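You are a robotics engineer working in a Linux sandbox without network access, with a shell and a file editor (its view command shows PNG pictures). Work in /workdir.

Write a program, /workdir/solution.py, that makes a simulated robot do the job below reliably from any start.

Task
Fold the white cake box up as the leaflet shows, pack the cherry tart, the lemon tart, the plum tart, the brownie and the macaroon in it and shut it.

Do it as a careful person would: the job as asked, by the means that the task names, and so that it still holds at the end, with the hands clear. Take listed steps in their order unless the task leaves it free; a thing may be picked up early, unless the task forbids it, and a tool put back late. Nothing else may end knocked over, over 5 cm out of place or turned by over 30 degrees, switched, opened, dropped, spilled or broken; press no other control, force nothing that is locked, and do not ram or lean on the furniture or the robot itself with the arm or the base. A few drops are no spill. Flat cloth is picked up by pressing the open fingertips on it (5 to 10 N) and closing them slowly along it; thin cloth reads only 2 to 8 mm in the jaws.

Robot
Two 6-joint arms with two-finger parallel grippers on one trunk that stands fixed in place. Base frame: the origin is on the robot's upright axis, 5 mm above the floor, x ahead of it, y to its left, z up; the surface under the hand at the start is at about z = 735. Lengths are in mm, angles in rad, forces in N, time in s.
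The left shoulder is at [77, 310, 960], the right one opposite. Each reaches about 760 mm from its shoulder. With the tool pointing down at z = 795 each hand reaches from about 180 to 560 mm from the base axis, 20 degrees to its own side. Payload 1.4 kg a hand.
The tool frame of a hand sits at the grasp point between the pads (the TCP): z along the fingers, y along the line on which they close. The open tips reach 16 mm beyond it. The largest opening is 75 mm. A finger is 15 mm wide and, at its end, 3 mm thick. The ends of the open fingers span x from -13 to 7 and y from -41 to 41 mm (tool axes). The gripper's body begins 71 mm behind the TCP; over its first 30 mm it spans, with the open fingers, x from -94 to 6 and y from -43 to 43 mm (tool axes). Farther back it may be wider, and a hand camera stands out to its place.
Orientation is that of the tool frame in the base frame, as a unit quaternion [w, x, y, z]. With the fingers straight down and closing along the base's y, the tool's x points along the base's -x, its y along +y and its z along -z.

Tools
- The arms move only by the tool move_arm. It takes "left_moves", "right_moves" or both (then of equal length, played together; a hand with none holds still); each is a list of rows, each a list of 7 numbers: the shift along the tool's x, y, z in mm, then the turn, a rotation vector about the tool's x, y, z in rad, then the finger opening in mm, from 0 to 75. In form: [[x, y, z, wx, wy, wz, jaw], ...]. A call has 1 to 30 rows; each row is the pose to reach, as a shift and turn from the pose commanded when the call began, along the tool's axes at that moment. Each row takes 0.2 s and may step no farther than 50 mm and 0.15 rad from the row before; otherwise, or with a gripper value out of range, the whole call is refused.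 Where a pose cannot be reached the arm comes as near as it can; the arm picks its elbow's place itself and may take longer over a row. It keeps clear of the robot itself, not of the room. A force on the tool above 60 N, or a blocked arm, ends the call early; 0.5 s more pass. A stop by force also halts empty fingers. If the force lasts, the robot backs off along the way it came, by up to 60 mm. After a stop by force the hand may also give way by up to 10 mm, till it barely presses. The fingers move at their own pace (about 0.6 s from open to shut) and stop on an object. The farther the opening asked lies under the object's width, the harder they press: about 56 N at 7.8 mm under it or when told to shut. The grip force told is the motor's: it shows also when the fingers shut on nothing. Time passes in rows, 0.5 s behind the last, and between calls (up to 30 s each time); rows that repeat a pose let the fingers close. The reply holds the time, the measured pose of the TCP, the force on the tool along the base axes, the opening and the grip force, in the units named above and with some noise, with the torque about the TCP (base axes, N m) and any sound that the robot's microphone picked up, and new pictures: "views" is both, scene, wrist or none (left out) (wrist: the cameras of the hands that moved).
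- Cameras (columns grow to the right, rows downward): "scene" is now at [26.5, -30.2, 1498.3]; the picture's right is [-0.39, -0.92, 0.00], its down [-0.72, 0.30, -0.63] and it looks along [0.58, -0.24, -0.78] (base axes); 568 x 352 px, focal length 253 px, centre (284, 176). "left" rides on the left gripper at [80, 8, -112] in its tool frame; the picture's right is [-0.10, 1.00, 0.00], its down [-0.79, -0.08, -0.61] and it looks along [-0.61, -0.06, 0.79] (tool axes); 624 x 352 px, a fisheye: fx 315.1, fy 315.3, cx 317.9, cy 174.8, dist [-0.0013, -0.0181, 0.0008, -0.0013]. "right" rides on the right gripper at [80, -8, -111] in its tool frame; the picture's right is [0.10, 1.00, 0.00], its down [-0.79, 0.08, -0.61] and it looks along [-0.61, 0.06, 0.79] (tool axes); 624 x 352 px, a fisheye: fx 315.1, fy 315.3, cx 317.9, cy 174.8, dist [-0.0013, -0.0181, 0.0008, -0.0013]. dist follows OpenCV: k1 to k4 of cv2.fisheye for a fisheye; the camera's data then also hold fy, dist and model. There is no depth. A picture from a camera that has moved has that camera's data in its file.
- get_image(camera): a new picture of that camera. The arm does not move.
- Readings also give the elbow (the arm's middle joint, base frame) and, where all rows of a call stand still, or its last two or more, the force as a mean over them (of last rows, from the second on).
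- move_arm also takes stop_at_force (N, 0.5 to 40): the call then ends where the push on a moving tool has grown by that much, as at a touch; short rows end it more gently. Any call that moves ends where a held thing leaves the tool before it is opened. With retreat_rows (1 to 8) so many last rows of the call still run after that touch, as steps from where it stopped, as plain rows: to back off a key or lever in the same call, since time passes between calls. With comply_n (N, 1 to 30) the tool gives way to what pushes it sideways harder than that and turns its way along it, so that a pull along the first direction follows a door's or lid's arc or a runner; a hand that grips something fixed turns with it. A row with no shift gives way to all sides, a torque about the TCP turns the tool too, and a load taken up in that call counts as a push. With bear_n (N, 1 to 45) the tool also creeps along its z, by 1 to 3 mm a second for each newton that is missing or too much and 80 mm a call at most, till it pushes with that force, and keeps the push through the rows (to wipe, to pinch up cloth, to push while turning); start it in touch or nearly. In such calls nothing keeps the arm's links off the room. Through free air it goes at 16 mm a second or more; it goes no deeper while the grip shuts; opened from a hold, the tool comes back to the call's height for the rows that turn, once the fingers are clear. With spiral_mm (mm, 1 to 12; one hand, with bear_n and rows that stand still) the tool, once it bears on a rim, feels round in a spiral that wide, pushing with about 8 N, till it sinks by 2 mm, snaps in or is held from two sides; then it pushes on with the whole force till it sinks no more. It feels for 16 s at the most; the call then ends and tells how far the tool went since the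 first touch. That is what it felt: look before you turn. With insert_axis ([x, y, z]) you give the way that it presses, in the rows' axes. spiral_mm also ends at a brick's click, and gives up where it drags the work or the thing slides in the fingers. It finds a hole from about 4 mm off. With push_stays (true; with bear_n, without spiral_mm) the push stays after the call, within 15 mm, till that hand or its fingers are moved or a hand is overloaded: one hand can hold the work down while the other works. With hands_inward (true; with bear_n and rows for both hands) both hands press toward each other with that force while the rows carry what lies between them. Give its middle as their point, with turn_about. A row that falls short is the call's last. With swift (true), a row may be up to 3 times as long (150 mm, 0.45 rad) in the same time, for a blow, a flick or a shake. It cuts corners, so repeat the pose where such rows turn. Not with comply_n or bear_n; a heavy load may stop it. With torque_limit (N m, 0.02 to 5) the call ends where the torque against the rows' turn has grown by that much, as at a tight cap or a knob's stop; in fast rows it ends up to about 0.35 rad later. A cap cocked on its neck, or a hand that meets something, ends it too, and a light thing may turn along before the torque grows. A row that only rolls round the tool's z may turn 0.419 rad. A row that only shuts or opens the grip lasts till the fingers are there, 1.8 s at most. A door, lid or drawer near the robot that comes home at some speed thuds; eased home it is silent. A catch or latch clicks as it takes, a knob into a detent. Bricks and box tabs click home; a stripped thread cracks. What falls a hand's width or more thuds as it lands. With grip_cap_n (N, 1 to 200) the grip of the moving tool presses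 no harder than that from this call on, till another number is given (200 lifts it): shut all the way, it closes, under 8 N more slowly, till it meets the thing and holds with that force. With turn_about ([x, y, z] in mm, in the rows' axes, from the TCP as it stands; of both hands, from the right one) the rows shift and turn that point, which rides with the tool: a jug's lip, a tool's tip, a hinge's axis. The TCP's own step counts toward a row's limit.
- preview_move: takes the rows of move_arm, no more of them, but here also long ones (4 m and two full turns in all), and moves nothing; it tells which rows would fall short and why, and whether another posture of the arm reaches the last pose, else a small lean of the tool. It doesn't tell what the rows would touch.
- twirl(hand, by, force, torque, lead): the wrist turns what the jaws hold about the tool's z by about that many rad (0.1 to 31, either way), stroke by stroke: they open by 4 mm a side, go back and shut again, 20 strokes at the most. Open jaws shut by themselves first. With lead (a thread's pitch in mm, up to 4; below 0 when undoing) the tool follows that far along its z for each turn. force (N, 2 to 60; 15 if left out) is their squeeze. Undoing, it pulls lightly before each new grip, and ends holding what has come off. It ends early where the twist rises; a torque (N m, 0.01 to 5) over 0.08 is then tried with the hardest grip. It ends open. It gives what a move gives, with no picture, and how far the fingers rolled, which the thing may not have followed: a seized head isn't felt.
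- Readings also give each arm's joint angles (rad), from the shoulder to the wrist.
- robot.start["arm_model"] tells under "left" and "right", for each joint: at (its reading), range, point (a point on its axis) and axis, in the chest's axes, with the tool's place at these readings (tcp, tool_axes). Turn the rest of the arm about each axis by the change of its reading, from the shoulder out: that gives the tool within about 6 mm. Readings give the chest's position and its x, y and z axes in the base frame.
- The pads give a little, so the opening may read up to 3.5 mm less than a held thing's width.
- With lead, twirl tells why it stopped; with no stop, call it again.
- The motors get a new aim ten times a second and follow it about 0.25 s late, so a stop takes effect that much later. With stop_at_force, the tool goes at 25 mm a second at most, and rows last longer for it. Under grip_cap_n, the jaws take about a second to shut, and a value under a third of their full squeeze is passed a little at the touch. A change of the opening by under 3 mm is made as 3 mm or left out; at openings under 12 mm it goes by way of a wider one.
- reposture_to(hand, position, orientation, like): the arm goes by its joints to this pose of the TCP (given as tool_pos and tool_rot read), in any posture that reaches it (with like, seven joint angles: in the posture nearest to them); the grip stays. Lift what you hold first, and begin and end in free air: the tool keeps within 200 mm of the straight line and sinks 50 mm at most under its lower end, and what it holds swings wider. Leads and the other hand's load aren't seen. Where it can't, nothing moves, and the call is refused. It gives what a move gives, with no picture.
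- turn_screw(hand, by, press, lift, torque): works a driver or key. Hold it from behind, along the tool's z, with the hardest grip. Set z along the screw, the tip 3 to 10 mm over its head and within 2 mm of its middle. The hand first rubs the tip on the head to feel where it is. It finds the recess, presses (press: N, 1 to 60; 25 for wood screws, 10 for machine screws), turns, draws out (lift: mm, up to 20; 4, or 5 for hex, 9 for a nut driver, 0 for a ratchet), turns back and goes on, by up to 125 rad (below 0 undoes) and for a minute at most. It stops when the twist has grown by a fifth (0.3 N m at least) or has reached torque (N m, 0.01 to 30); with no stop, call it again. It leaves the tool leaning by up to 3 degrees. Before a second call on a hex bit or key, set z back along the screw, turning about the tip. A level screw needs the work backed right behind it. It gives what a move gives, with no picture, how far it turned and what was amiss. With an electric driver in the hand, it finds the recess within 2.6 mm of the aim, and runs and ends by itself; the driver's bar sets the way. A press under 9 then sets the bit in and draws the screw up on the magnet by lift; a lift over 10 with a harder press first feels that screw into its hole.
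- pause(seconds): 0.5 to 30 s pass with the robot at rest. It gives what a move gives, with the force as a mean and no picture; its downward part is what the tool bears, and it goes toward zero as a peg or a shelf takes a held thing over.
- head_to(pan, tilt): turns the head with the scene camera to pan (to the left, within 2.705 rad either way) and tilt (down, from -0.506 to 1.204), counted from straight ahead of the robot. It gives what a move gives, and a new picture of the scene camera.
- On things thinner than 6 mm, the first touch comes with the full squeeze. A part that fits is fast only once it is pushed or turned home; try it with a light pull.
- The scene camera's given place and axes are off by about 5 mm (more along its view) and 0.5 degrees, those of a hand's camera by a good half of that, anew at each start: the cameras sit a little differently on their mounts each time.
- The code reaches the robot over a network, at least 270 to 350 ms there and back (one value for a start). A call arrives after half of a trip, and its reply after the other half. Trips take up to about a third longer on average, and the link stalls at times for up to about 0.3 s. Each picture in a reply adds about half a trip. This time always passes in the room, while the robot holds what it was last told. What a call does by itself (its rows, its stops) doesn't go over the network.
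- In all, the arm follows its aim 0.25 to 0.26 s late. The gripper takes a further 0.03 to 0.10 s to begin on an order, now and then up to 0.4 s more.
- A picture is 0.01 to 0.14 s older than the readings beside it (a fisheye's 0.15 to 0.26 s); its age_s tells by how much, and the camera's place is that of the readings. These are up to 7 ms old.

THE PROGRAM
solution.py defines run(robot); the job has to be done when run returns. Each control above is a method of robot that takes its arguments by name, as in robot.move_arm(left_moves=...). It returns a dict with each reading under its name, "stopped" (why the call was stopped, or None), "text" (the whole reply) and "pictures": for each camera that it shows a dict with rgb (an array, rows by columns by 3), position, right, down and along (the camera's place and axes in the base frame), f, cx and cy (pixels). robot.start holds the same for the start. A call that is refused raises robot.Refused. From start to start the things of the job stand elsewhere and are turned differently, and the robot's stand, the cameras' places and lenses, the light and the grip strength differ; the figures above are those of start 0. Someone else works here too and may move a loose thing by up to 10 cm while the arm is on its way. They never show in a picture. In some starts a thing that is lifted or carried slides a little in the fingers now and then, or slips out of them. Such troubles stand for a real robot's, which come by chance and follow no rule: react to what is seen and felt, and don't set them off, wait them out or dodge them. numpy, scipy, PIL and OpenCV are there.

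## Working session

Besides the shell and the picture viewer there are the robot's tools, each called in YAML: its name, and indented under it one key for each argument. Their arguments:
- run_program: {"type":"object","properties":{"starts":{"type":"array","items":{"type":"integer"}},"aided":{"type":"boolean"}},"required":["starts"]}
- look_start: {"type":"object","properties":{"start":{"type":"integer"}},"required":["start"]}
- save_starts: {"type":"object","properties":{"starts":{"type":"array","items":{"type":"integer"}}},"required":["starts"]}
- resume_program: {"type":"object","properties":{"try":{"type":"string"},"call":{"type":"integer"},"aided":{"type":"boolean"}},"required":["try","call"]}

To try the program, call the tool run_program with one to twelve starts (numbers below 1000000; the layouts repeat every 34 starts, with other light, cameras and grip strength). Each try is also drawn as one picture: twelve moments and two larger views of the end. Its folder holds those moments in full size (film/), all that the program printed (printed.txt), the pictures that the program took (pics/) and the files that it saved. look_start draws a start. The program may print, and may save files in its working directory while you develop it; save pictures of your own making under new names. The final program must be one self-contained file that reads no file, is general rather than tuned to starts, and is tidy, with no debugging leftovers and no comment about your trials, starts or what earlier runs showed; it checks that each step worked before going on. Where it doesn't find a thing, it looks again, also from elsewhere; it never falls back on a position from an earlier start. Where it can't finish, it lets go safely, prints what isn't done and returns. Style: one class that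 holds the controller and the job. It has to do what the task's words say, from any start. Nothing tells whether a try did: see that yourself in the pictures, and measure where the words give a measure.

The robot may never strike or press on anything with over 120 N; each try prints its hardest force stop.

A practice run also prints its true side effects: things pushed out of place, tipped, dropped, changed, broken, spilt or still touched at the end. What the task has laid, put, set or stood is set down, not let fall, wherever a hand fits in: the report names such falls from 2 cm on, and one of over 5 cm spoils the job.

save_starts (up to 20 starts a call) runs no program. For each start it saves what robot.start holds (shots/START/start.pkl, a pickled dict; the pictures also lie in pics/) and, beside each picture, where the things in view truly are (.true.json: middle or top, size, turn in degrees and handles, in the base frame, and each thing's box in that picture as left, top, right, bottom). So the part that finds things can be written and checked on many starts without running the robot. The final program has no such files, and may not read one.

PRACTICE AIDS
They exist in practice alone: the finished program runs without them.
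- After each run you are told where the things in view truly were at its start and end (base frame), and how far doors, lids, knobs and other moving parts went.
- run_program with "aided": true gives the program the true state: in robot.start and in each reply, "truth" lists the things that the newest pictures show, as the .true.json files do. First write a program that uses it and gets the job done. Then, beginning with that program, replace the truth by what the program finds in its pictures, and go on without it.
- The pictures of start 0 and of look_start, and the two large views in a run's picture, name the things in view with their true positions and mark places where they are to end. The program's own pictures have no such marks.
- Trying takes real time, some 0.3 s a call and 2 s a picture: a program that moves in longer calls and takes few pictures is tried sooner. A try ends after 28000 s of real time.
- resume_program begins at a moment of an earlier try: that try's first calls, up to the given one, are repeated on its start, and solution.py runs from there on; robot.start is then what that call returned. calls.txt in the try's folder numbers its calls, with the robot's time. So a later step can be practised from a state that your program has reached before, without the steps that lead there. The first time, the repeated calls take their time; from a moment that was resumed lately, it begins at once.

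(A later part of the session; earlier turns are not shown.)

```bash
cd /workdir/dev; cat p4_fold.py
```

```text
    # ------------------------------------------------------------------ placing fingers at a crease

    def crease(self, name, along=0.):
        """A frame on the underside of a panel's crease: x along it, y away from the parent, z up from the parent."""
        parent, point, away, _ = PANELS[name]
        R = np.array([[away[1], -away[0], 0], [*away, 0], UP]).T
        return self.box() @ self.panel_poses()[parent] @ pose(R, [*point, 0]) @ pose(p=[along, 0, 0])

    def swung(self, name, angle):
        """The motion that swings a panel up about its crease."""
        return self.crease(name) @ pose(about([1, 0, 0], angle)) @ inverse(self.crease(name))

    @staticmethod
    def fingertip(frame, stance, point, tilt, jaw, force=(0, 0), offset=0.):
        """The end of the fingers at a point (out, up) from a crease, exerting a force (out, up) there.

        The jaws close across the crease, and the tilt raises the outer finger. The offset tells how far
        outward from the middle of the jaws the point lies.
        """
        R = about([1, 0, 0], tilt)
        point, force = np.array([stance.along, *point]), frame[:3, 1:3] @ force
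        M = (frame @ pose(R @ about([0, 1, 0], -stance.flip * stance.pitch), point + .1 * abs(stance.pitch) * R[:, 2])
             @ pose(np.diag([-stance.flip, stance.flip, -1.]), [0, -offset, 0]) @ pose(p=-TIP))
        return Way(M, float(np.clip(jaw, 0, 75)), np.r_[force, np.cross(apply(frame, point) - M[:3, 3], force)])

    def astride(self, frame, stance, inset, tilt, jaw, height=0., press=0., share=0., shove=0.):
        """The inner fingertip on the card inside a crease, the outer one beyond it, where it bears a share of the press."""
        way = self.fingertip(frame, stance, (-inset - 2.5, CARD + height), tilt, jaw, (-shove, -press), -jaw / 2 - 2.5)
        return way._replace(push=way.push - np.r_[0, 0, 0, share * press * jaw * frame[:3, 0]])

    @staticmethod
    def stances(hands, alongs, pitches):
        """All stances of these kinds, those from early in each list first."""
        stances = [Stance(*kind) for kind in product(hands, (1, -1), alongs, pitches)]
        return sorted(stances, key=lambda s: 3 * hands.index(s.hand) + .7 * alongs.index(s.along) + 2 * pitches.index(s.pitch))

    def hover(self, hand, make, views='both'):
        """Brings a hand to the waypoint that make() gives and looks, till the box is seen to have stayed."""
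        for _ in range(4):
            way = make()
            self.see(self.travel(hand, way.pose, way.jaw, hold=2, views=views, grip=200))
            if np.linalg.norm(gap(way.pose, make().pose) * [1, 1, .3, 100, 100, 100]) < 15:
                return
        raise Trouble('the box keeps moving')

    # ------------------------------------------------------------------ bending a flap against a braced finger

    def profile(self, name):
        """Length and angle of a flap out to the corner that a finger takes; how far out and up the flap reaches."""
        poses = self.panel_poses()
        to_crease = inverse(self.crease(name)) @ self.box()
        chain = {'top': ('top', 'inner'), 'front': ('front', 'top', 'inner')}.get(name, (name,))
        ends = [apply(to_crease @ poses[part], [*(np.add(PANELS[part][1], LENGTH[part] * np.array(PANELS[part][2]))), CARD / 2])
                for part in chain]
        y, z = ends[int(name == 'top' or name == 'front' and self.angle(name) < FLAT)][1:] - [0, CARD / 2]
        return np.hypot(y, z), np.degrees(np.arctan2(z, y)), max(0., *(end[1] for end in ends)), max(end[2] for end in ends)

    @staticmethod
    def stroke(length, inset, start, target):
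        """Tilts, jaw openings and flap angles of a stroke.

        The hand first rolls the flap up without sliding on its edge; if the flap is then steep enough
        to slide, the jaws close on to the target.
        """
        def edge(angle, tilt):
            """The opening at which the outer finger touches the flap, and how far up the finger its edge lies."""
            root = polar(CARD / 2, angle - 90 - tilt) + polar(inset + 2.5, -tilt) + polar(CARD / 2, -90 - tilt)
            end = root + polar(length, angle - tilt)
            at_tip = root[0] + (end[0] - root[0]) * np.clip(-root[1] / (end[1] - root[1] + 1e-9), 0, 1)
            return max(end[0], at_tip if angle > 90 else 0) - 2.5, end[1]

        first = -np.degrees(np.arctan2(CARD, length + inset + 6)) if start < FLAT else 0.
        path, angle, grip = [], start, edge(start, first)[1]
        for tilt in np.linspace(first, TILT, 9):
            while angle < min(target, 88 + tilt) and edge(angle + .5, tilt)[1] <= grip:
                angle += .5
            path.append((tilt, edge(angle, tilt)[0], angle))
        if angle > STEEP:
            path += [(TILT, edge(step, TILT)[0], step) for step in np.linspace(angle, target, int(abs(target - angle) / 9) + 2)[1:]]
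        return path

    def flap_stance(self, name, alongs=None):
        frame, points = self.crease(name), self.obstacles(box=False)

        def room(stance):
            at = partial(self.astride, frame, stance, 36)
            ways = [self.astride(frame, stance, 22, HEEL, 75, press=PRESS, share=.5), at(TILT, 18, press=PRESS),
                    at(TILT, 60, press=PRESS), at(0, 75, 90 if name == 'front' else 75)]
            least = self.room(stance.hand, ways, points)
            return least + 12 * (least > 8 and not stance.pitch)

        alongs = alongs or {'side': (0, -25, 25, -50, 50), 'wing': (0, -25, 25), 'flap': (0, -25, 25)}.get(name[:4], (0,))
        return self.roomiest(self.stances(('right', 'left'), alongs, (0, 12, 22)), room)

    def side_stance(self, pick):
        """Of the sides still to be folded, the one that pick (max or min) takes by its room."""
        names = sorted(('sideR', 'sideL'), key=self.angle)
        plans = {name: self.flap_stance(name) for name in names[:1 + int(self.angle(names[1]) < 74)]}
        name = pick(sorted(plans, reverse=True), key=lambda each: min(plans[each][0], AMPLE))
        return plans[name][0], (name, plans[name][1])

    def level_on(self, hand, at, axis):
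        """Rolls a pressing hand from its outer fingertip towards the inner one. Returns the tilt at which both bear."""
        most = -np.inf
        for tilt in np.arange(HEEL, 1.5, .7):
            moment = axis @ self.move(**{hand: [at(tilt)]})[hand + '_moment']
            most = max(most, moment)
            if moment < most - .6:
                return tilt - .35
        return HEEL + 1 if most < 0 else -2.

    def approach(self, name, stance, target):
        """Brings a hand over a flap. Returns the stroke to make and the maker of its waypoints."""
        def plan():
            length, start, extent, height = self.profile(name)
            inset = min(48. if name == 'front' else 36., 68 - extent)
            at = partial(self.astride, self.crease(name), stance, inset)
            return at(0, 75, max(height + 20, 58)), self.stroke(length, inset, max(0., start), target + start - self.angle(name)), at

        off = np.linalg.norm(gap(self.goal[stance.hand].pose, plan()[0].pose) * [1, 1, .3, 100, 100, 100])
        if off > 25 or stance.hand in self.adrift:
            self.hover(stance.hand, lambda: plan()[0])
        return plan()

    def prise(self, name, stance, misses):
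        """Lifts a flat flap by friction on its edge, with the outer fingertip starting on the table. Returns as bend does.

        The top of the front wall is pinched gently, or the crease next to it would bend in its stead.
        """
        def bearable(press):
            way = at(HEEL, 75, press=press, share=.5)
            return self.off_trunk(hand, way) > 2 and (press <= PRESS + 6 or self.give(hand, self.joints(hand), way.push)[1] < .19)

        above, ((_, width, start), *path), at = self.approach(name, stance, 90)
        hand, gentle, spare = stance.hand, name == 'top', at.args[2] - 10
        pinch, gentle_pinch, most, shove = PRISES[misses]
        press = next((press for press in np.arange(most - 6 * gentle, PRESS, -3) if bearable(press)), PRESS)
        pressing, shove = partial(at, jaw=75, press=press, share=.5), shove - 3 * self.slippery
        self.move(**{hand: [above, at(HEEL, 75, 10), at(HEEL, 75, 2)._replace(speed=30), pressing(HEEL)]}, speed=100)
        first = self.level_on(hand, pressing, self.crease(name)[:3, 0])
        ways = [pressing(first + 6.5 * part, share=.5 - .2 * part, shove=shove * min(6 * part, 1))._replace(jaw=width - spare)
                for part in np.linspace(-.25, 1, 21).clip(0) ** 1.5]
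        path = [point for point in path if first + 7 < point[0] and (gentle or abs(stance.along) > 90 or point[0] < 17)]
        ways += [pressing(tilt, jaw=jaw, share=.35 * (1 - tilt / TILT), shove=shove)._replace(jaw=jaw - spare) for tilt, jaw, _ in path]
        self.move(**{hand: ways}, speed=20, grip=gentle_pinch if gentle else pinch)
        return path[-1][2] - start + self.angle(name), at

    def bend(self, name, stance, target):
        """One stroke on a flap that stands off the table; it stays held. Returns the angle planned and the maker of the waypoints."""
        above, ((_, width, start), *path), at = self.approach(name, stance, target)
        _, last_jaw, last_angle = path[-1]
        reached, low = last_angle - start + self.angle(name), name not in ('front', 'top') and start < 20
        through, spare = reached > target - 3, 9 + 9 * low
        ways = [above._replace(speed=100), at(0, 75, 5)._replace(speed=100), at(0, 75, -1)._replace(speed=30), at(0, 75, press=PRESS),
                *[at(0, width, press=PRESS)._replace(jaw=width - spare)] * 5]
        for tilt, jaw, angle in path:
            pinch = jaw - spare * (angle < last_angle - 5 or not through)
            way = at(tilt, jaw, press=PRESS, shove=-1.5 * self.slippery)
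            ways.append(way._replace(jaw=float(np.clip(pinch, last_jaw * through, 75))))
        self.move(**{stance.hand: ways}, speed=45 - 15 * low, hold=8 if through else 1, grip=8 if name == 'top' else 13 + 2 * low)
        return reached, at

    def unbend(self, hand, at, height):
        """Lets a bent flap go, rises and takes pictures."""
        jaw, tilt = self.reading[hand + '_gripper_width'], np.degrees(np.linalg.norm(gap(at(0, 75).pose, self.goal[hand].pose)[3:]))
        ways = [at(tilt - 4, min(jaw + 15, 75), press=PRESS), at(tilt / 2, min(max(jaw + 15, 65), 75), press=PRESS / 2),
                at(0, 75, press=8), at(0, 75, 3), at(0, 75, height)]
        return self.move(**{hand: ways}, speed=90, hold=2, grip=200, views='both')

    def stroke_flap(self, name, stance, misses):
        """Prises a flap up or bends it on, lets it go and sees where it rests. Once the card has slid, strokes hold it back."""
        before = self.angle(name)
        if name != 'front' and before < FLAT + 9 * (misses > 0):
            reached, at = self.prise(name, stance, misses)
        else:
            reached, at = self.bend(name, stance, FOLDS[name.rstrip('RL')][0])
        drift = gap(self.tool(stance.hand), self.goal[stance.hand].pose)[:3] @ self.crease(name)[:3, 1]
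        self.slippery |= drift > 20 and not misses
        reply = self.unbend(stance.hand, at, 90 if name == 'front' else 65)
        ears = [NAMES[index] for index in self.carried(name)[1:]] if abs(stance.along) > 90 else []
        self.loosen(**{name: (max(before, SET * (min(reached, 150) - FLEX)), 8)})
        self.see(reply, name, *ears, highest=self.angle(name) + 16)

    def coax(self, name):
        """Lifts a flap on whose edge the fingers slip: by tipping the box if a wall stands to take it by, else by an ear."""
        self.stubborn |= name != 'top'
        if self.angle(HANDLES[name][0]) > 70:
            return self.tip_box(name, self.room_for(self.tip_stances, name))
        for misses in (1, 1, 2):
            if self.angle(name) < FLAT:
                stance = self.room_for(self.flap_stance, name, (108, -104) if name == 'sideR' else (-108, 104))
                self.call_up(stance.hand)
                self.stroke_flap(name, stance._replace(along=stance.along + 5 * stance.flip * (stance.pitch > 0)), misses)

    def fold_flap(self, name, stance):
        """Strokes a flap till it is seen to rest steeply enough. The stance is chosen anew when the box has slid."""
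        _, wanted, enough = FOLDS[name.rstrip('RL')]
        misses, coaxings, place = 0, 2 * (name in HANDLES and self.failures != 2), self.x[PLACE]
        self.call_up(stance.hand)
        for _ in range(18):
            before = self.angle(name)
            if before >= (enough if misses else wanted) or misses == len(PRISES):
                break
            if coaxings and before < 5 and (name == 'top' or misses > 1 or self.stubborn):
                self.coax(name)
                stance, coaxings = None, coaxings - 1
            else:
                if not stance or np.linalg.norm((self.x[PLACE] - place) * [1, 1, 150]) > 25:
                    stance, place = self.room_for(self.flap_stance, name), self.x[PLACE]
                    self.call_up(stance.hand)
                self.stroke_flap(name, stance, misses)
            misses = (misses + 1) * (self.angle(name) < before + 2)
        if self.angle(name) < enough:
            raise Trouble('a flap springs back too far')

    # ------------------------------------------------------------------ holding the card down

    def holding(self, hold, height=0., press=0.):
        """Both fingertips on the card, or at a height above it."""
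        frame = self.box() @ pose(about(UP, hold.heading), [hold.u, hold.v, CARD])
        return self.fingertip(frame, Stance(hold.hand, -1, 0, hold.pitch), (0, height), 0, hold.jaw, (0, -press))

    def hold_room(self, hold, points, other):
        """The room for a hold while the other hand is at a waypoint."""
        reaches = self.ease(hold.hand, self.holding(hold, 65)) > 0
        return self.room(hold.hand, [self.holding(hold, 0, PRESS)], points, other) if reaches else -1

    def hold_down(self, hold, press=PRESS):
        at = partial(self.holding, hold)
        self.hover(hold.hand, lambda: at(65))
        self.move(**{hold.hand: [at(65), at(6), at(-1)._replace(speed=30), at(0, press)]}, speed=100, hold=1)

    def lift_off(self, hand):
        """Stops pressing, opens the jaws if they grip, and parks the hand."""
        way, width = self.goal[hand], self.reading[hand + '_gripper_width']
        jaw = min(width + 18, 75.) if width > 3 else way.jaw
        if way.push.any() or jaw > way.jaw + 3:
            self.move(**{hand: [way._replace(jaw=jaw), way._replace(jaw=jaw, push=way.push / 6), Way(way.pose, jaw)]}, hold=1)
        self.park(hand)

    # ------------------------------------------------------------------ bending a flat flap by tipping the box

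    def tip_ways(self, name, wall, stance, most):
        """A hand takes the box by a wall, tips it about a flap's crease, sets it down and leaves."""
< truncated lines 247-295 >
...e ear round, the jaws pinch it to its side wall and let it go."""
        side = PANELS[name][0]
        frame, sense = self.crease(side), -np.prod(np.sign(PANELS[name][1]))
        flare = LENGTH[side] * np.cos(np.radians(np.clip(self.angle(side), 75, 90)))

        def at(inner, outer, beyond, height=12):
            return self.astride(frame, stance._replace(along=sense * (83.2 + beyond)), inner, 0, inner + outer, height)

        pinch = 6.5 if name.startswith('bear') else 22.5
        end = 36 + .6 * stance.pitch if stance.flip == sense else 52 - .3 * stance.pitch
        path = finer([(-17 - flare, 29 + flare, end), (2 - flare, 10 + flare, end), (16, 10 + flare, end - 6),
                      (28, 10 + flare, end - 21), (33, 9 + flare, 5), (28, 4, -18), (pinch, 1.5, -28)], 3)
        away = finer([path[-1], (30, 2, -24), (52, 2, -20)], 3)
        return (at(*path[0], 62), [at(*point) for point in path],
                [at(*point) for point in away] + [at(52, 16, -20), at(52, 16, -20, 62), at(37, 38, 5, 75)])

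    def ear_stances(self, name):
        """A stance at the ear for one hand, and a hold on the card for the other."""
        points, ways, holds = self.obstacles(box=False), {}, {}
        aside = -45 * np.sign(PANELS[name][1][0])
        places = {'left': (-60, -115) if name.startswith('bear') else (-162,),
                  'right': (190,) if name.startswith('bear') else (60, 115)}
        for hand, heading in zip(HANDS, (-90, 90)):
            options = [Hold(hand, u, v, heading + turn, pitch)
                       for pitch, u, v, turn in product((38, 25), (0, aside), places[hand], (0, -30, 30)) if v > -160 or not turn]
            holds[OTHER[hand]] = options
        alone, chosen = {}, {}

        def hold_room(stance, hold):
            held = self.holding(hold, 0, PRESS)
            if hold not in alone:
                alone[hold] = self.room(hold.hand, [held, self.holding(hold, 65)], points)
            return min(alone[hold], self.room(stance.hand, ways[stance], points, held) - 8) if alone[hold] > 0 else alone[hold]

        def room(stance):
            above, sweep, away = self.ear_ways(name, stance)
            ways[stance] = [away[-3], away[-1], *sweep[::6], above]
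            least = self.room(stance.hand, ways[stance], points)
            if least > 0:
                least, chosen[stance] = self.roomiest(holds[stance.hand], partial(hold_room, stance))
            return least

        least, stance = self.roomiest(self.stances(('right', 'left'), [0], (20, 30, 10)), room)
        return least, (chosen.get(stance), stance)

    def fold_ear(self, name, choice):
        hold, stance = choice
        hand, enough = stance.hand, 85 if name.startswith('bear') else 66
        for each in HANDS:
            self.calibrate(each)
        self.park(hand)
        self.hold_down(hold)
        for _ in range(3):
            if self.angle(name) < enough:
                self.hover(hand, lambda: self.ear_ways(name, stance)[0])
                above, sweep, away = self.ear_ways(name, stance)
                self.move(**{hand: [above] + sweep}, speed=60, hold=5, grip=10)
                reply = self.move(**{hand: away}, speed=80, hold=2, grip=200, views='both')
                self.loosen(**{name: (enough + 8, 8)})
                self.see(reply, PANELS[name][0], name)
        if self.angle(name) < enough:
            raise Trouble('an ear springs back too far')
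        self.park(hand)
        self.lift_off(hold.hand)

    # ------------------------------------------------------------------ the front wall

    def roll_ways(self, stance):
        """With the outer fingertip braced at the front wall's foot, the inner one levels the inner wall and rolls it over."""
        frame = self.crease('front')

        def at(lean, jaw, foot=(4, 0), force=(0, 0)):
            return self.fingertip(frame, stance, foot, -lean, jaw, force, jaw / 2 + 2.5)

        path = finer([(62, 60), (51, 57), (42, 60), (35, 54), (30, 47), (26, 39), (22, 31), (17, 23)], 3)
        level = [at(*path[0], (32, 8)), at(*path[0], (8, 1)), at(*path[0], force=(-5, -8)),
                 *(at(*point, force=(-12, -12)) for point in path[:7]), at(*path[6], force=(-8, -20))]
        return at(56, 60, (62, 40)), level, [at(*point, force=(-5, -30)) for point in path[6:]]

    def upright(self, stance):
        """The room and the stance for the same hand when it stands upright over the front wall."""
        return self.roomiest([stance._replace(pitch=stance.pitch + more) for more in (0, 8, 16, 24)], lambda option: min(
            self.ease(stance.hand, self.fingertip(self.crease('front'), option, (-4, z), 0, 40)) for z in (4, 70)))

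    def roll_stances(self):
        """Stances of the hand that holds the front wall up and of the one that rolls the inner wall over.

        Where the holder's fingers widen towards a side wall, it has to lean well away from that.
        """
        frame, points = self.crease('front'), self.obstacles(box=False)

        def room(pair):
            holder, roller = pair
            at = partial(self.astride, frame, holder, 34)
            held = at(TILT + 4, 52, press=PRESS)
            least = self.room(holder.hand, [held, at(0, 75, press=PRESS), at(0, 75, 90)], points)
            if least < 0:
                return least
            above, level, roll = self.roll_ways(roller)
            return min(least, self.room(roller.hand, [above, *level[:2], *roll[::5]], points, held), self.upright(roller)[0])

        return self.roomiest([(holder, roller) for roller in self.stances(['left'], (45, -45), (0, 12, 24))
                              for holder in self.stances(['right'], [-50 * np.sign(roller.along)], (12, 22, 8))
                              if holder.pitch > 8 or holder.flip * holder.along < 0], room)

    def level_inner_wall(self, holder, roller):
        """Brings the rolling hand on to the wall that the other holds up. The box gives way a little, as both hands feel."""
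        above = self.roll_ways(roller)[0]
        self.see(self.travel(roller.hand, above.pose, above.jaw, hold=2, views='both'), 'top')
        above, level, _ = self.roll_ways(roller)
        pivot = apply(self.tool(holder.hand), TIP)
        self.move(**{roller.hand: [above] + level}, speed=60, hold=1)
        shift = apply(self.tool(holder.hand), TIP) - pivot
        tips = apply(self.tool(roller.hand), TIP + np.outer([-.5, .5], [0, level[-1].jaw, 0])) - shift
        turn = min(0., apply(inverse(self.crease('front')), tips)[:, 1].max()) / (roller.along - holder.along)
        self.x[PLACE] = *(pivot + shift + rotation(turn * UP) @ (self.x[:3] - pivot))[:2], self.x[5] + turn

    def roll_down(self, holder, roller):
        """One hand holds the front wall up while the other rolls the inner wall down over the ears, and stays there."""
        hand = roller.hand
        self.park(hand)
        _, held = self.bend('front', holder, FOLDS['front'][0])
        self.loosen(front=(81, 3), fearR=(93, 6), fearL=(93, 6))
        self.level_inner_wall(holder, roller); rep(self,'left','front',*WATCH)
        _, level, roll = self.roll_ways(roller)
        held = partial(self.astride, self.crease('front'), *held.args[1:])
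        back = partial(self.astride, self.crease('front'), holder, 48, TILT)
        self.move(**{holder.hand: [held(TILT, 66, press=PRESS), held(TILT, 66, press=3), held(TILT, 70, 2), back(75, 2),
                                   back(75, press=PRESS), back(60, press=PRESS)]}, speed=50, hold=2, grip=10); rep(self,'left','front',*WATCH)
        for _ in range(3):
            self.move(**{hand: roll}, speed=45, hold=3, grip=40); rep(self,'left','front',*WATCH)
            if self.reading[hand + '_gripper_width'] < roll[-1].jaw + 6:
                break
            undo = [way._replace(push=way.push / 5) for way in roll[-1:] * 3 + roll[::-2]]
            self.move(**{hand: undo + level[-2:]}, speed=45, hold=3); rep(self,'left','front',*WATCH)
        else:
            self.move(**{hand: level[::-1]}, speed=60)
            raise Trouble('the inner wall does not roll over')
        self.hold_middle(holder, roller)

    def hold_middle(self, holder, roller):
        """The holding hand lets the front wall go and holds the floor down in its middle, out of the other hand's way."""
        back, middle = (partial(self.astride, self.crease('front'), holder, inset, TILT, 75) for inset in (48, 95))
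        ways = [*[back(press=PRESS)] * 3, back(press=6), back(4), back(20), middle(20), middle(-1)._replace(speed=40), middle(press=14)]
        rolled = self.goal[roller.hand]
        self.move(**{roller.hand: [rolled._replace(push=rolled.push / 3)], holder.hand: ways}, speed=80); rep(self,'left','front',*WATCH)
        self.loosen(**LOCKED)

    def squeeze_home(self, stance):
        """The jaws squeeze and rock the double wall till its tabs are over their slots, then ease off and let them sink in.

        The fingertips stay well above the floor, or the inner one would get caught in a slot.
        """
        def at(height, tilt, jaw, press=0., out=-3.4):
            return self.fingertip(frame, stance, (out, height), tilt, jaw, (0, -press))

        hand, frame = stance.hand, self.crease('front')
        for height in range(16, 46, 5):
            self.move(**{hand: [at(height, -2, 32, out=-12)]}, speed=70, hold=1); rep(self,'left','front',*WATCH)
            if apply(inverse(frame) @ self.tool(hand), TIP)[2] > 13:
                break
        for _ in range(4):
            self.move(**{hand: [at(15, -2, 0)]}, speed=70, hold=6, grip=200); rep(self,'left','front',*WATCH)
            for _ in range(3):
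                if self.reading[hand + '_gripper_width'] > 9.5:
                    rocking = ((-7, 5), (-7, 5), (0, 15), (10, 20), (10, 20), (10, 20), (0, 5))
                    ways = [at(15, tilt, 0, press) for tilt, press in rocking]
                    self.move(**{hand: [way for way in ways if self.solve(hand, way.pose, leeway=.1) is not None]}, speed=45, hold=1); rep(self,'left','front',*WATCH)
            for jaw, press in ((0, 3), (13, 0)):
                if self.clicks < 2:
                    self.move(**{hand: [at(14, 1, 0, press), at(14, 1, jaw, press)]}, hold=4, grip=1); rep(self,'left','front',*WATCH)
            if self.clicks > 1:
                break
        ways = [*[at(14, 0, 13)] * 2, *[at(14, 0, 75)] * 5, at(70, 0, 75)]
        self.see(self.move(**{hand: ways}, speed=80, hold=2, grip=9, views='both'), 'front', 'inner'); rep(self,'left','front',*WATCH)

    def press_home(self):
        """Both open fingertips press on the top of the double wall, over its tabs, if a hand has room for that."""
        def room(option):
            return self.room(option.hand, [self.holding(option, 42, 15), self.holding(option, 75)], points)

        points = self.obstacles(box=False)
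        least, hold = self.roomiest([Hold(hand, 0, -80, heading, pitch)
                                     for pitch, hand, heading in product((0, 12, 24), HANDS, (90, -90))], room)
        if least > 0:
            self.park(OTHER[hold.hand])
            self.hover(hold.hand, lambda: self.holding(hold, 75))
            ways = [self.holding(hold, 75)]
            for v in (-79, -83, -75):
                at = partial(self.holding, hold._replace(v=v))
                ways += [at(52), at(42)._replace(speed=30), *[at(42, 17)] * 4, at(42), at(55)]
            self.move(**{hold.hand: ways + ways[:1]}, speed=80); rep(self,hold.hand,'front',*WATCH)

    def double_wall(self, pair):
        """Rolls the inner wall down, if it is not, and locks its tabs in the floor."""
        def over(height):
            return self.fingertip(self.crease('front'), stance, (-12, height), 0, 50)

        holder, roller = pair
        stance = self.upright(roller)[1]
        if self.clicks < 2:
            if self.angle('front') + self.angle('top') + self.angle('inner') > 245:
                self.park(holder.hand)
                self.hover(roller.hand, lambda: over(70))
                self.move(**{roller.hand: [over(70), over(16)]}, speed=80)
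            else:
                self.roll_down(holder, roller)
            self.squeeze_home(stance)
            self.park(roller.hand)
            self.lift_off(holder.hand)
        if self.clicks or self.angle('front') > 80:
            self.press_home()
        if self.clicks < 2:
            raise Trouble('the tabs did not click home')
        self.loosen(**LOCKED)
        self.rims = self.rim_points(locked=True)

    # ------------------------------------------------------------------ the back wall

    def raise_ways(self, wing, stance):
        """A hand takes the lid by a wing, swings it up about the back crease, lets it back to where it rests and leaves."""
        def at(angle, lift=0., jaw=0., height=11.):
            frame = self.swung('back', max(0., angle - self.angle('back'))) @ self.crease(wing)
            return self.fingertip(frame, stance, (0, height), 0, jaw, (0, lift))

        swing = finer([(0, 0), (12, 7), (28, 7), (56, 4), (85, 4), (85, 4), (60, 2), (35, 0)], 3)
        return [at(0, 0, 40, 62), at(0, 0, 40), *[at(0)] * 8], [at(*point) for point in swing], [*[at(35, 0, 36)] * 4, at(35, 0, 36, 70)]

    def raise_stances(self):
        """A hold on the floor for the left hand, and a wing with a stance at it for the right one."""
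        points, chosen = self.obstacles(box=False), {}

        def room(option):
            take, swing, leave = self.raise_ways(*option)
            least = self.room('right', [take[0], *swing[::6], leave[-1]], points)
            if least > 0:
                aside = -30 * np.sign(PANELS[option[0]][1][0])
                holds = [Hold('left', aside, v, heading, pitch) for v in (40, 25) for pitch in (30, 38) for heading in (-90, -75, -60, -120)]
                own, chosen[option] = self.roomiest(holds, lambda hold: self.hold_room(hold, points, swing[12]))
                least = min(least, own)
            return least

        options = [(wing, Stance('right', -side, along * side, -backward))
                   for backward, along in product((33, 24), (9, 30)) for wing, side in (('wingR', 1), ('wingL', -1))]
        least, option = self.roomiest(options, room)
        return least, (chosen.get(option), option)

    def raise_back(self, choice):
        hold, option = choice
        self.park('right')
        self.hold_down(hold)
        self.hover('right', lambda: self.raise_ways(*option)[0][0])
        take, swing, leave = self.raise_ways(*option)
        self.move(right=take + swing, speed=60, grip=30)
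        reply = self.move(right=leave, speed=80, hold=2, grip=200, views='both')
        self.loosen(back=(35, 8))
        self.see(reply, 'back')
        if self.angle('back') + self.angle('lid') < 27:
            raise Trouble('the back wall did not come up')
        self.park('right')
        self.lift_off('left')
```

```bash
cd /workdir/dev; cat p0_head.py; cat p8_job.py
```

```text
"""Folds the cake box as its leaflet shows, packs the five pastries in it and shuts it.

Lengths are in mm and poses are 4x4 matrices. The box frame has its origin on the table under the
middle of the box's floor, u towards the box's right side, v towards its back and z up.
"""
import re
from collections import namedtuple
from contextlib import suppress
from functools import cache, partial
from itertools import product

import cv2
import numpy as np
from scipy.spatial import ConvexHull
from scipy.spatial.distance import cdist
from scipy.spatial.transform import Rotation

HANDS = ('left', 'right')
OTHER = {'left': 'right', 'right': 'left'}
UP = np.array([0., 0., 1.])


def rotation(vector):
    return cv2.Rodrigues(np.asarray(vector, float))[0]


def rotvec(matrix):
    return Rotation.from_matrix(matrix).as_rotvec()


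def unit(v):
    v = np.asarray(v, float)
    return v / (np.linalg.norm(v, axis=-1, keepdims=True) + 1e-12)


def about(axis, degrees):
    return rotation(unit(axis) * np.radians(degrees))


def pose(R=np.eye(3), p=(0, 0, 0)):
    M = np.eye(4)
    M[:3, :3], M[:3, 3] = R, p
    return M


def inverse(M):
    return pose(M[:3, :3].T, -M[:3, :3].T @ M[:3, 3])


def apply(M, points):
    return np.asarray(points, float) @ M[:3, :3].T + M[:3, 3]


def nudged(M, twist):
    """The pose shifted by twist[:3] and turned on the spot by twist[3:]."""
    return pose(rotation(twist[3:]) @ M[:3, :3], M[:3, 3] + twist[:3])


def gap(A, B):
    """The twist that nudges pose A into pose B."""
    return np.r_[B[:3, 3] - A[:3, 3], rotvec(B[:3, :3] @ A[:3, :3].T)]


def inside(polygon, points):
    a = np.asarray(polygon, float)
    b = np.roll(a, -1, 0)
    x, y = points[:, 0, None], points[:, 1, None]
    cross = (b[:, 0] - a[:, 0]) * (y - a[:, 1]) / (b[:, 1] - a[:, 1] + 1e-12) + a[:, 0]
    return (((a[:, 1] > y) != (b[:, 1] > y)) & (x < cross)).sum(1) % 2 == 1


def project(picture, points):
    """Pixels of points that are given in the camera's own frame."""
    x, y, z = points[..., 0], points[..., 1], points[..., 2]
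    if picture.get('model') == 'fisheye':
        r = np.hypot(x, y) + 1e-9
        angle = np.arctan2(r, z)
        scale = angle * np.polyval([*picture['dist'][::-1], 1], np.minimum(angle, 1.4) ** 2) / r
    else:
        scale = 1 / np.maximum(z, 1.)
    return np.stack([picture['cx'] + picture['f'] * scale * x,
                     picture['cy'] + picture.get('fy', picture['f']) * scale * y], -1)


def rays(picture, pixels):
    """Unit rays through pixels, in the camera's own frame."""
    pixels = np.asarray(pixels, float)
    x = (pixels[..., 0] - picture['cx']) / picture['f']
    y = (pixels[..., 1] - picture['cy']) / picture.get('fy', picture['f'])
    if picture.get('model') != 'fisheye':
        return unit(np.stack([x, y, np.ones_like(x)], -1))
    angle = r = np.hypot(x, y) + 1e-9
    for _ in range(6):
        angle = r / np.polyval([*picture['dist'][::-1], 1], angle ** 2)
    return np.stack([np.sin(angle) * x / r, np.sin(angle) * y / r, np.cos(angle)], -1)


def sample(image, pixels):
    pixels = np.asarray(pixels, np.float32)
    return cv2.remap(image, pixels[..., 0], pixels[..., 1], cv2.INTER_LINEAR, borderMode=cv2.BORDER_REPLICATE)


def corners(low, high):
    return np.array([[x, y, z] for x in (low[0], high[0]) for y in (low[1], high[1]) for z in (low[2], high[2])], float)


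def filled(vertices):
    """Points along the edges of a convex body."""
    pairs = np.unique(np.sort(ConvexHull(vertices).simplices[:, [[0, 1], [1, 2], [2, 0]]].reshape(-1, 2)), axis=0)
    return np.unique(np.vstack([np.linspace(a, b, int(np.linalg.norm(b - a) / 18) + 2) for a, b in vertices[pairs]]), axis=0)


def finer(path, parts):
    """The path with each leg cut into parts."""
    path = np.array(path, float)
    return np.vstack([path[:1], *np.linspace(path[:-1], path[1:], parts + 1, axis=1)[:, 1:]])


def polar(radius, degrees):
    return radius * np.array([np.cos(np.radians(degrees)), np.sin(np.radians(degrees))])


def wrapped(radians):
    return (radians + np.pi) % (2 * np.pi) - np.pi


# A grid of places (x, y) on and around the table, CELL apart.
CELL = 4.
GRID = np.stack(np.meshgrid(np.arange(0, 1100, CELL), np.arange(-900, 760, CELL), indexing='ij'), -1)


def cells(points):
    """Column and row of places in the grid."""
    return (np.asarray(points)[..., 1::-1] - GRID[0, 0, ::-1]) / CELL


def disc(radius):
    return cv2.getStructuringElement(cv2.MORPH_ELLIPSE, (2 * radius + 1,) * 2)


def grown(mask, radius):
    return cv2.dilate(mask.astype(np.uint8), disc(radius)) > 0


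def opened(mask, radius):
    return grown(~grown(~mask, radius), radius)


def depth(mask):
    """For each cell of the grid how far it lies inside the mask."""
    inner, outer = (cv2.distanceTransform(part.astype(np.uint8), cv2.DIST_L2, 5) for part in (mask, ~mask))
    return CELL * (inner - outer)


def largest_patch(mask):
    count, labels = cv2.connectedComponents(mask.astype(np.uint8))
    return mask & (labels == np.bincount(labels.ravel(), mask.ravel(), count).argmax())


def convex(mask):
    if not mask.any():
        return mask
    return cv2.fillConvexPoly(mask.astype(np.uint8), cv2.convexHull(np.argwhere(mask)[:, ::-1].astype(np.int32)), 1) > 0


def beyond_edge(score):
    """The cells beyond the straight line that cuts the most negative score off the near side of the grid."""
    def cut(degrees):
        steps = ((GRID @ polar(1, degrees) + 900) / CELL).astype(int)
        total = np.cumsum(np.bincount(steps.ravel(), score.ravel()))
        return total.min(), steps > total.argmin()

    return min(map(cut, range(-50, 51)), key=lambda option: option[0])[1]


def blank_panels():
    """name: (parent, point on the crease, direction away from the crease, outline), on the flat blank."""
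    def both(half):
        return half + [(-u, v) for u, v in half[::-1]]

    panels = {
        'floor': (None, None, None, both([(96.5, -86.5), (96.5, 86.5)])),
        'front': ('floor', (0, -86.5), (0, -1), both([(97.7, -127.7), (97.7, -86.5)])),
        'top': ('front', (0, -127.7), (0, -1), both([(93.7, -134.5), (93.7, -127.7)])),
        'inner': ('top', (0, -134.5), (0, -1), both([(37.5, -173.4), (37.5, -176.1), (72, -176.1), (72, -173.4),
                                                     (91.7, -173.4), (93, -134.5)])),
        'back': ('floor', (0, 86.5), (0, 1), both([(96.5, 86.5), (96.5, 127.5)])),
        'lid': ('back', (0, 127.5), (0, 1), both([(92.3, 127.5), (92.3, 290.5)])),
        'flap': ('lid', (0, 290.5), (0, 1), both([(86.2, 290.5), (75.2, 323.5)]))}
    for name, s in (('R', 1), ('L', -1)):
        def mirrored(points):
            return [(s * u, v) for u, v in points][::s]

        panels['side' + name] = ('floor', (s * 96.5, 0), (s, 0), mirrored(
            [(96.5, -83.2), (137.5, -83.2), (137.5, 83.2), (96.5, 83.2)]))
        panels['fear' + name] = ('side' + name, (s * 117, -83.2), (0, -1), mirrored(
            [(99.8, -135.3), (124.3, -135.3), (135.4, -117.5), (135.4, -83.2), (99.8, -83.2)]))
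        panels['bear' + name] = ('side' + name, (s * 117, 83.2), (0, 1), mirrored(
            [(99.5, 83.2), (135.4, 83.2), (135.4, 112.7), (124.3, 130.8), (99.5, 130.8)]))
        panels['wing' + name] = ('lid', (s * 92.3, 209), (s, 0), mirrored(
            [(92.3, 132), (102, 135.8), (111, 145.2), (118.3, 155.8), (124.8, 170), (124.8, 271), (92.3, 284)]))
    return panels


CARD = 3.
PANELS = blank_panels()
NAMES = list(PANELS)
LENGTH = {name: ((np.array(outline) - point) @ away).max() for name, (_, point, away, outline) in PANELS.items() if point}
LENGTH['inner'] = 39.
SLOTS = [[(s * 36.5, -77.6), (s * 72.8, -77.6), (s * 72.8, -81.4), (s * 36.5, -81.4)][::s] for s in (1, -1)]


def turned_body(*rings, sides=16):
    """Points round a body, from its rings (radius, height)."""
    return np.array([[*polar(radius, (k + .5) * 360 / sides), z] for radius, z in rings for k in range(sides)])


# For each pastry its width, the height at which to grip it, whether it is brittle, its body and the part of it
# that shows its own colour.
Pastry = namedtuple('Pastry', 'width waist brittle body face')
TART = Pastry(46, 10, False, turned_body((19, 0), (23, 20)), turned_body((17, 20)))
PASTRIES = {'cherry tart': TART, 'lemon tart': TART, 'plum tart': TART,
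            'brownie': Pastry(40, 11, False, *[turned_body((28, 0), (28, 24), sides=4)] * 2),
            'macaroon': Pastry(42, 6, True, *[turned_body((20, 0), (21, 6), (18, 16), (10, 23), (1, 25))] * 2)}

# The thickness of their board, the height at which they are carried, and how far the jaws may shut on them.
BOARD, CARRY, TIGHTEST = 12., 62., 32.

# Places (u, v) for them in the box, and the room there.
BERTHS = [(-48, 41), (-48, -30), (48, 41), (48, -30), (0, 6), (0, 46), (0, -35), (-52, 6), (52, 6)]
UNDER_LID = [(-87, -73), (87, -73), (87, 88), (-87, 88)]

# A pastry farther than FAR from both shoulders is hard to reach; the board is then drawn nearer by NUDGE.
FAR, NUDGE = 670., np.array([-36., 0, 0])

# Colours against the white card's, as logarithms of red to green, green to blue and brightness: means and spreads.
COLOURS = {'cherry tart': ((1.1, 0, -1.2), (.3, .27, .35)),
           'lemon tart': ((.19, 1.2, -.5), (.06, .27, .35)),
           'plum tart': ((.48, -.4, -1.1), (.15, .25, .35)),
           'brownie': ((.25, .1, -1.15), (.05, .06, .35)),
           'macaroon': ((.13, .24, -.1), (.045, .05, .3)),
           'crust': ((.23, .48, -.4), (.05, .1, .35)),
           'board': ((.29, .33, -.75), (.055, .09, .35)),
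           'table': ((-.25, .1, -.7), (.12, .08, .45)),
           'grey': ((0, 0, -.5), (.04, .05, .7))}
IN_GLARE = {'cherry tart': ('plum tart', 'brownie'), 'plum tart': ('brownie',), 'lemon tart': ('macaroon',)}

# Weights for the logarithms of red, green and blue that tell the green table from all else.
GREEN = np.array([-.7, 1, -.3], np.float32)

# The right arm at zero angles, from the chest; the left one is its mirror image.
AXIS_POINTS = np.array([[60, -300, 0], [80, -300, 0], [80, -300, 264], [20, -300, 509], [20, -300, 583],
                        [20, -300, 583]], float)
AXES = np.array([[0, 0, 1], [0, 1, 0], [0, 1, 0], [0, 1, 0], [1, 0, 0], [0, 1, 0]], float)
TOOL = pose(about([1, 0, 0], -90), [64, -133.7, 583])
MIRROR = {'right': np.eye(4), 'left': np.diag([1., -1, 1, 1])}
SHOULDER = {hand: apply(MIRROR[hand], AXIS_POINTS[0]) for hand in HANDS}
SPAN = np.array([[-2.58, -1.53, .3, -1.535, .04, -2.055], [3.01, 2.05, 3.05, 1.535, 3.1, 2.055]])
STIFFNESS = np.array([68, 68, 68, 8.5, 8.5, 8.5]) * 1000
MOST_GIVE = .35
JOINT_LAG = np.array([.005, .011, .010, .008, .008, .008])

# In the tool frame: one finger with the jaws shut, the rest of the hand, and the end of the fingers.
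FINGER = np.array([[6.5, 0, 16], [6.5, 2.5, 16], [-5.5, 0, 16], [-5.5, 2.5, 16], [7, 0, -66], [7, 25, -66],
                   [7, 25, -50], [7, 8, -12], [-56, 0, -36], [-56, 20, -40], [-94, 0, -55], [-94, 25, -55]], float)
BODY = [corners((-94, -45, -100), (7, 45, -62)), corners((-78, -34, -190), (-10, 34, -100)),
        corners((-10, -22, -126), (95, 22, -98))]
FILLED = [filled(part) for part in [FINGER] + BODY]
TIP = np.array([.5, 0, 16])

# A waypoint: true pose, jaw opening, the push to exert there (force and moment) and speed in mm a second.
Way = namedtuple('Way', 'pose jaw push speed', defaults=(None, np.zeros(6), None))

# How a hand stands to a crease: which way round, where along it, and how far it leans to its camera's side.
Stance = namedtuple('Stance', 'hand flip along pitch')

# How a hand presses on the card: where in the box frame, its heading, how far it leans to its camera's side, its opening.
Hold = namedtuple('Hold', 'hand u v heading pitch jaw', defaults=(75,))

# How a hand holds a pastry: the place of its foot, the way the fingers point, how far they lean and fall short of its middle,
# and the height at which they grip it.
Grasp = namedtuple('Grasp', 'x y z heading pitch short waist')

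# A stroke presses this hard (N) and rolls the hand from HEEL to TILT. A crease keeps the share SET of what it was bent
# beyond FLEX. A flap counts as flat below FLAT, and its edge slides on a finger beyond STEEP (degrees).
PRESS, HEEL, TILT, SET, FLEX, FLAT, STEEP = 24., -5.5, 32., .62, 14., 8., 96.

# One try after another to prise a flat flap up: the pinch, a gentle pinch, the most press and an inward shove (N).
PRISES = [(22, 9, 30, 0), (26.5, 11, 30, 0), (26.5, 13, 39, 3.5), (19, 15, 39, 0), (23, 17, 39, 3.5)]

# For each kind of flap the angle to bend it to, the angle at which it should rest afterwards, and the least that will do.
FOLDS = {'side': (163, 84, 75), 'top': (135, 52, 52), 'front': (84, 26, 26), 'wing': (165, 87, 83), 'flap': (112, 48, 48)}

# For the flaps that can be bent by tipping the box, the walls by which to take it.
HANDLES = {'sideR': ['sideL'], 'sideL': ['sideR'], 'wingR': ['sideL'], 'wingL': ['sideR'], 'top': ['sideR', 'sideL']}

# Angles and spreads of the creases that the locked front wall holds.
LOCKED = {'front': (89, 1), 'top': (88, 1), 'inner': (91, 1), 'sideR': (88.5, 1), 'sideL': (88.5, 1), 'fearR': (90, 1), 'fearL': (90, 1)}

# Angles from which to start looking for a panel that hangs on another one of unknown angle.
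GUESSES = {'inner': (0, 30, 57, 99), 'lid': (0, 15, 30, 45, 60, 95)}

# Room to spare for a hand: no more than AMPLE is looked for, and with less than ENOUGH the box is moved.
AMPLE, ENOUGH = 20., 4.

# Where the hands wait, and the place of the box (x, y, yaw) at which both arms reach best round it.
PARKED = {hand: Way(pose(np.diag([-1., 1, -1]), [250, y, 1000]), 75.) for hand, y in zip(HANDS, (480, -480))}
WORKPLACE = np.array([415, -75, np.radians(185)])

# A step of the job and the creases that it bends: plan() gives its room and how the hands stand, do() takes the latter.
Step = namedtuple('Step', 'what creases plan do')
TRIES = 4

# Layout of the filter's state: the box's pose, each arm's joint offsets and remaining pose error,
# the scene camera's pose error and the angles of the creases (degrees).
BOX, PLACE = slice(0, 6), [0, 1, 5]
OFFSETS = {'left': slice(6, 12), 'right': slice(18, 24)}
SLACK = {'left': slice(12, 18), 'right': slice(24, 30), 'scene': slice(30, 36)}
CREASE = {name: 35 + i for i, name in enumerate(NAMES) if i}
SLACK_SD = np.array([1.5, 1.5, 1.5, .006, .006, .006])


class Trouble(Exception):
    """A step that could not be done."""

    # ------------------------------------------------------------------ the job

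    def steps(self):
        def flap(what, name):
            return Step(what, [name], partial(self.flap_stance, name), partial(self.fold_flap, name))

        def ear(what, name):
            return Step(f'fold the {what} ear in', [PANELS[name][0], name], partial(self.ear_stances, name), partial(self.fold_ear, name))

        def side(what, pick):
            return Step(what, ['sideR', 'sideL'], partial(self.side_stance, pick), lambda choice: self.fold_flap(*choice))

        return [side('fold one side up', max), side('fold the other side up', min),
                ear('right back', 'bearR'), ear('left back', 'bearL'), ear('right front', 'fearR'), ear('left front', 'fearL'),
                flap('crease the top of the front wall', 'top'), flap('fold the front wall up', 'front'),
                Step('roll the inner wall over and lock its tabs', ['front', 'inner'], self.roll_stances, self.double_wall),
                flap('fold the right wing in', 'wingR'), flap('fold the left wing in', 'wingL'), flap('fold the flap in', 'flap'),
                Step('fold the back wall up', ['back'], self.raise_stances, self.raise_back),
                Step('bring the box to where it can be shut', [], self.shut_stances, lambda _: None),
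                *(Step(f'pack the {kind}', [], partial(self.pack_stances, kind), partial(self.pack, kind)) for kind in PASTRIES),
                Step('shut the lid', ['back', 'lid', 'flap'], self.shut_stances, self.shut)]

    def let_go(self):
        """Takes both hands off the work and parks them. Returns those that could not be parked."""
        hands = sorted(HANDS, key=lambda each: np.linalg.norm(self.goal[each].push[:3]))
        for hand in hands * 3:
            if hand in hands:
                with suppress(Trouble, self.robot.Refused):
                    self.lift_off(hand)
                    hands.remove(hand)
        return hands

    def look_again(self, creases):
        """Finds how the box is after a failure: from the head while no arm hides it, then from one hand after the other."""
        with suppress(Trouble):
            self.see(self.call('get_image', camera='scene'), *creases)
        for hand in sorted(self.calibrated or ['right'], reverse=self.failures % 2):
            with suppress(Trouble):
                return self.see(self.travel(hand, self.vantage(hand, self.x[:3], 290), 75., hold=2, views='both'), *creases)
            self.park(hand)
        raise Trouble('the box is not seen as it should be')

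    def attempt(self, steps):
        """Does the first of the steps, with further tries if it fails. Tells whether it is done."""
        for self.failures in range(TRIES):
            try:
                if self.failures:
                    self.look_again(steps[0].creases)
                steps[0].do(self.make_room(steps))
                return True
            except (Trouble, self.robot.Refused) as trouble:
                self.failed(steps[0].what, trouble)
        return False

    def failed(self, what, trouble):
        print(f'A try to {what} failed: {trouble}.')
        self.let_go()

    def work(self):
        try:
            self.survey()
        except (Trouble, self.robot.Refused) as trouble:
            print(f'Nothing is done: {trouble}.')
        else:
            try:
                self.draw_board()
            except (Trouble, self.robot.Refused) as trouble:
                self.failed('draw the board nearer', trouble)
            steps = self.steps()
            while steps and self.attempt(steps):
                steps.pop(0)
            print(f'Not done: {", ".join(step.what for step in steps)}.' if steps else 'The box is folded, packed and shut.')
        for hand in self.let_go():
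            print(f'The {hand} hand could not be parked.')
```

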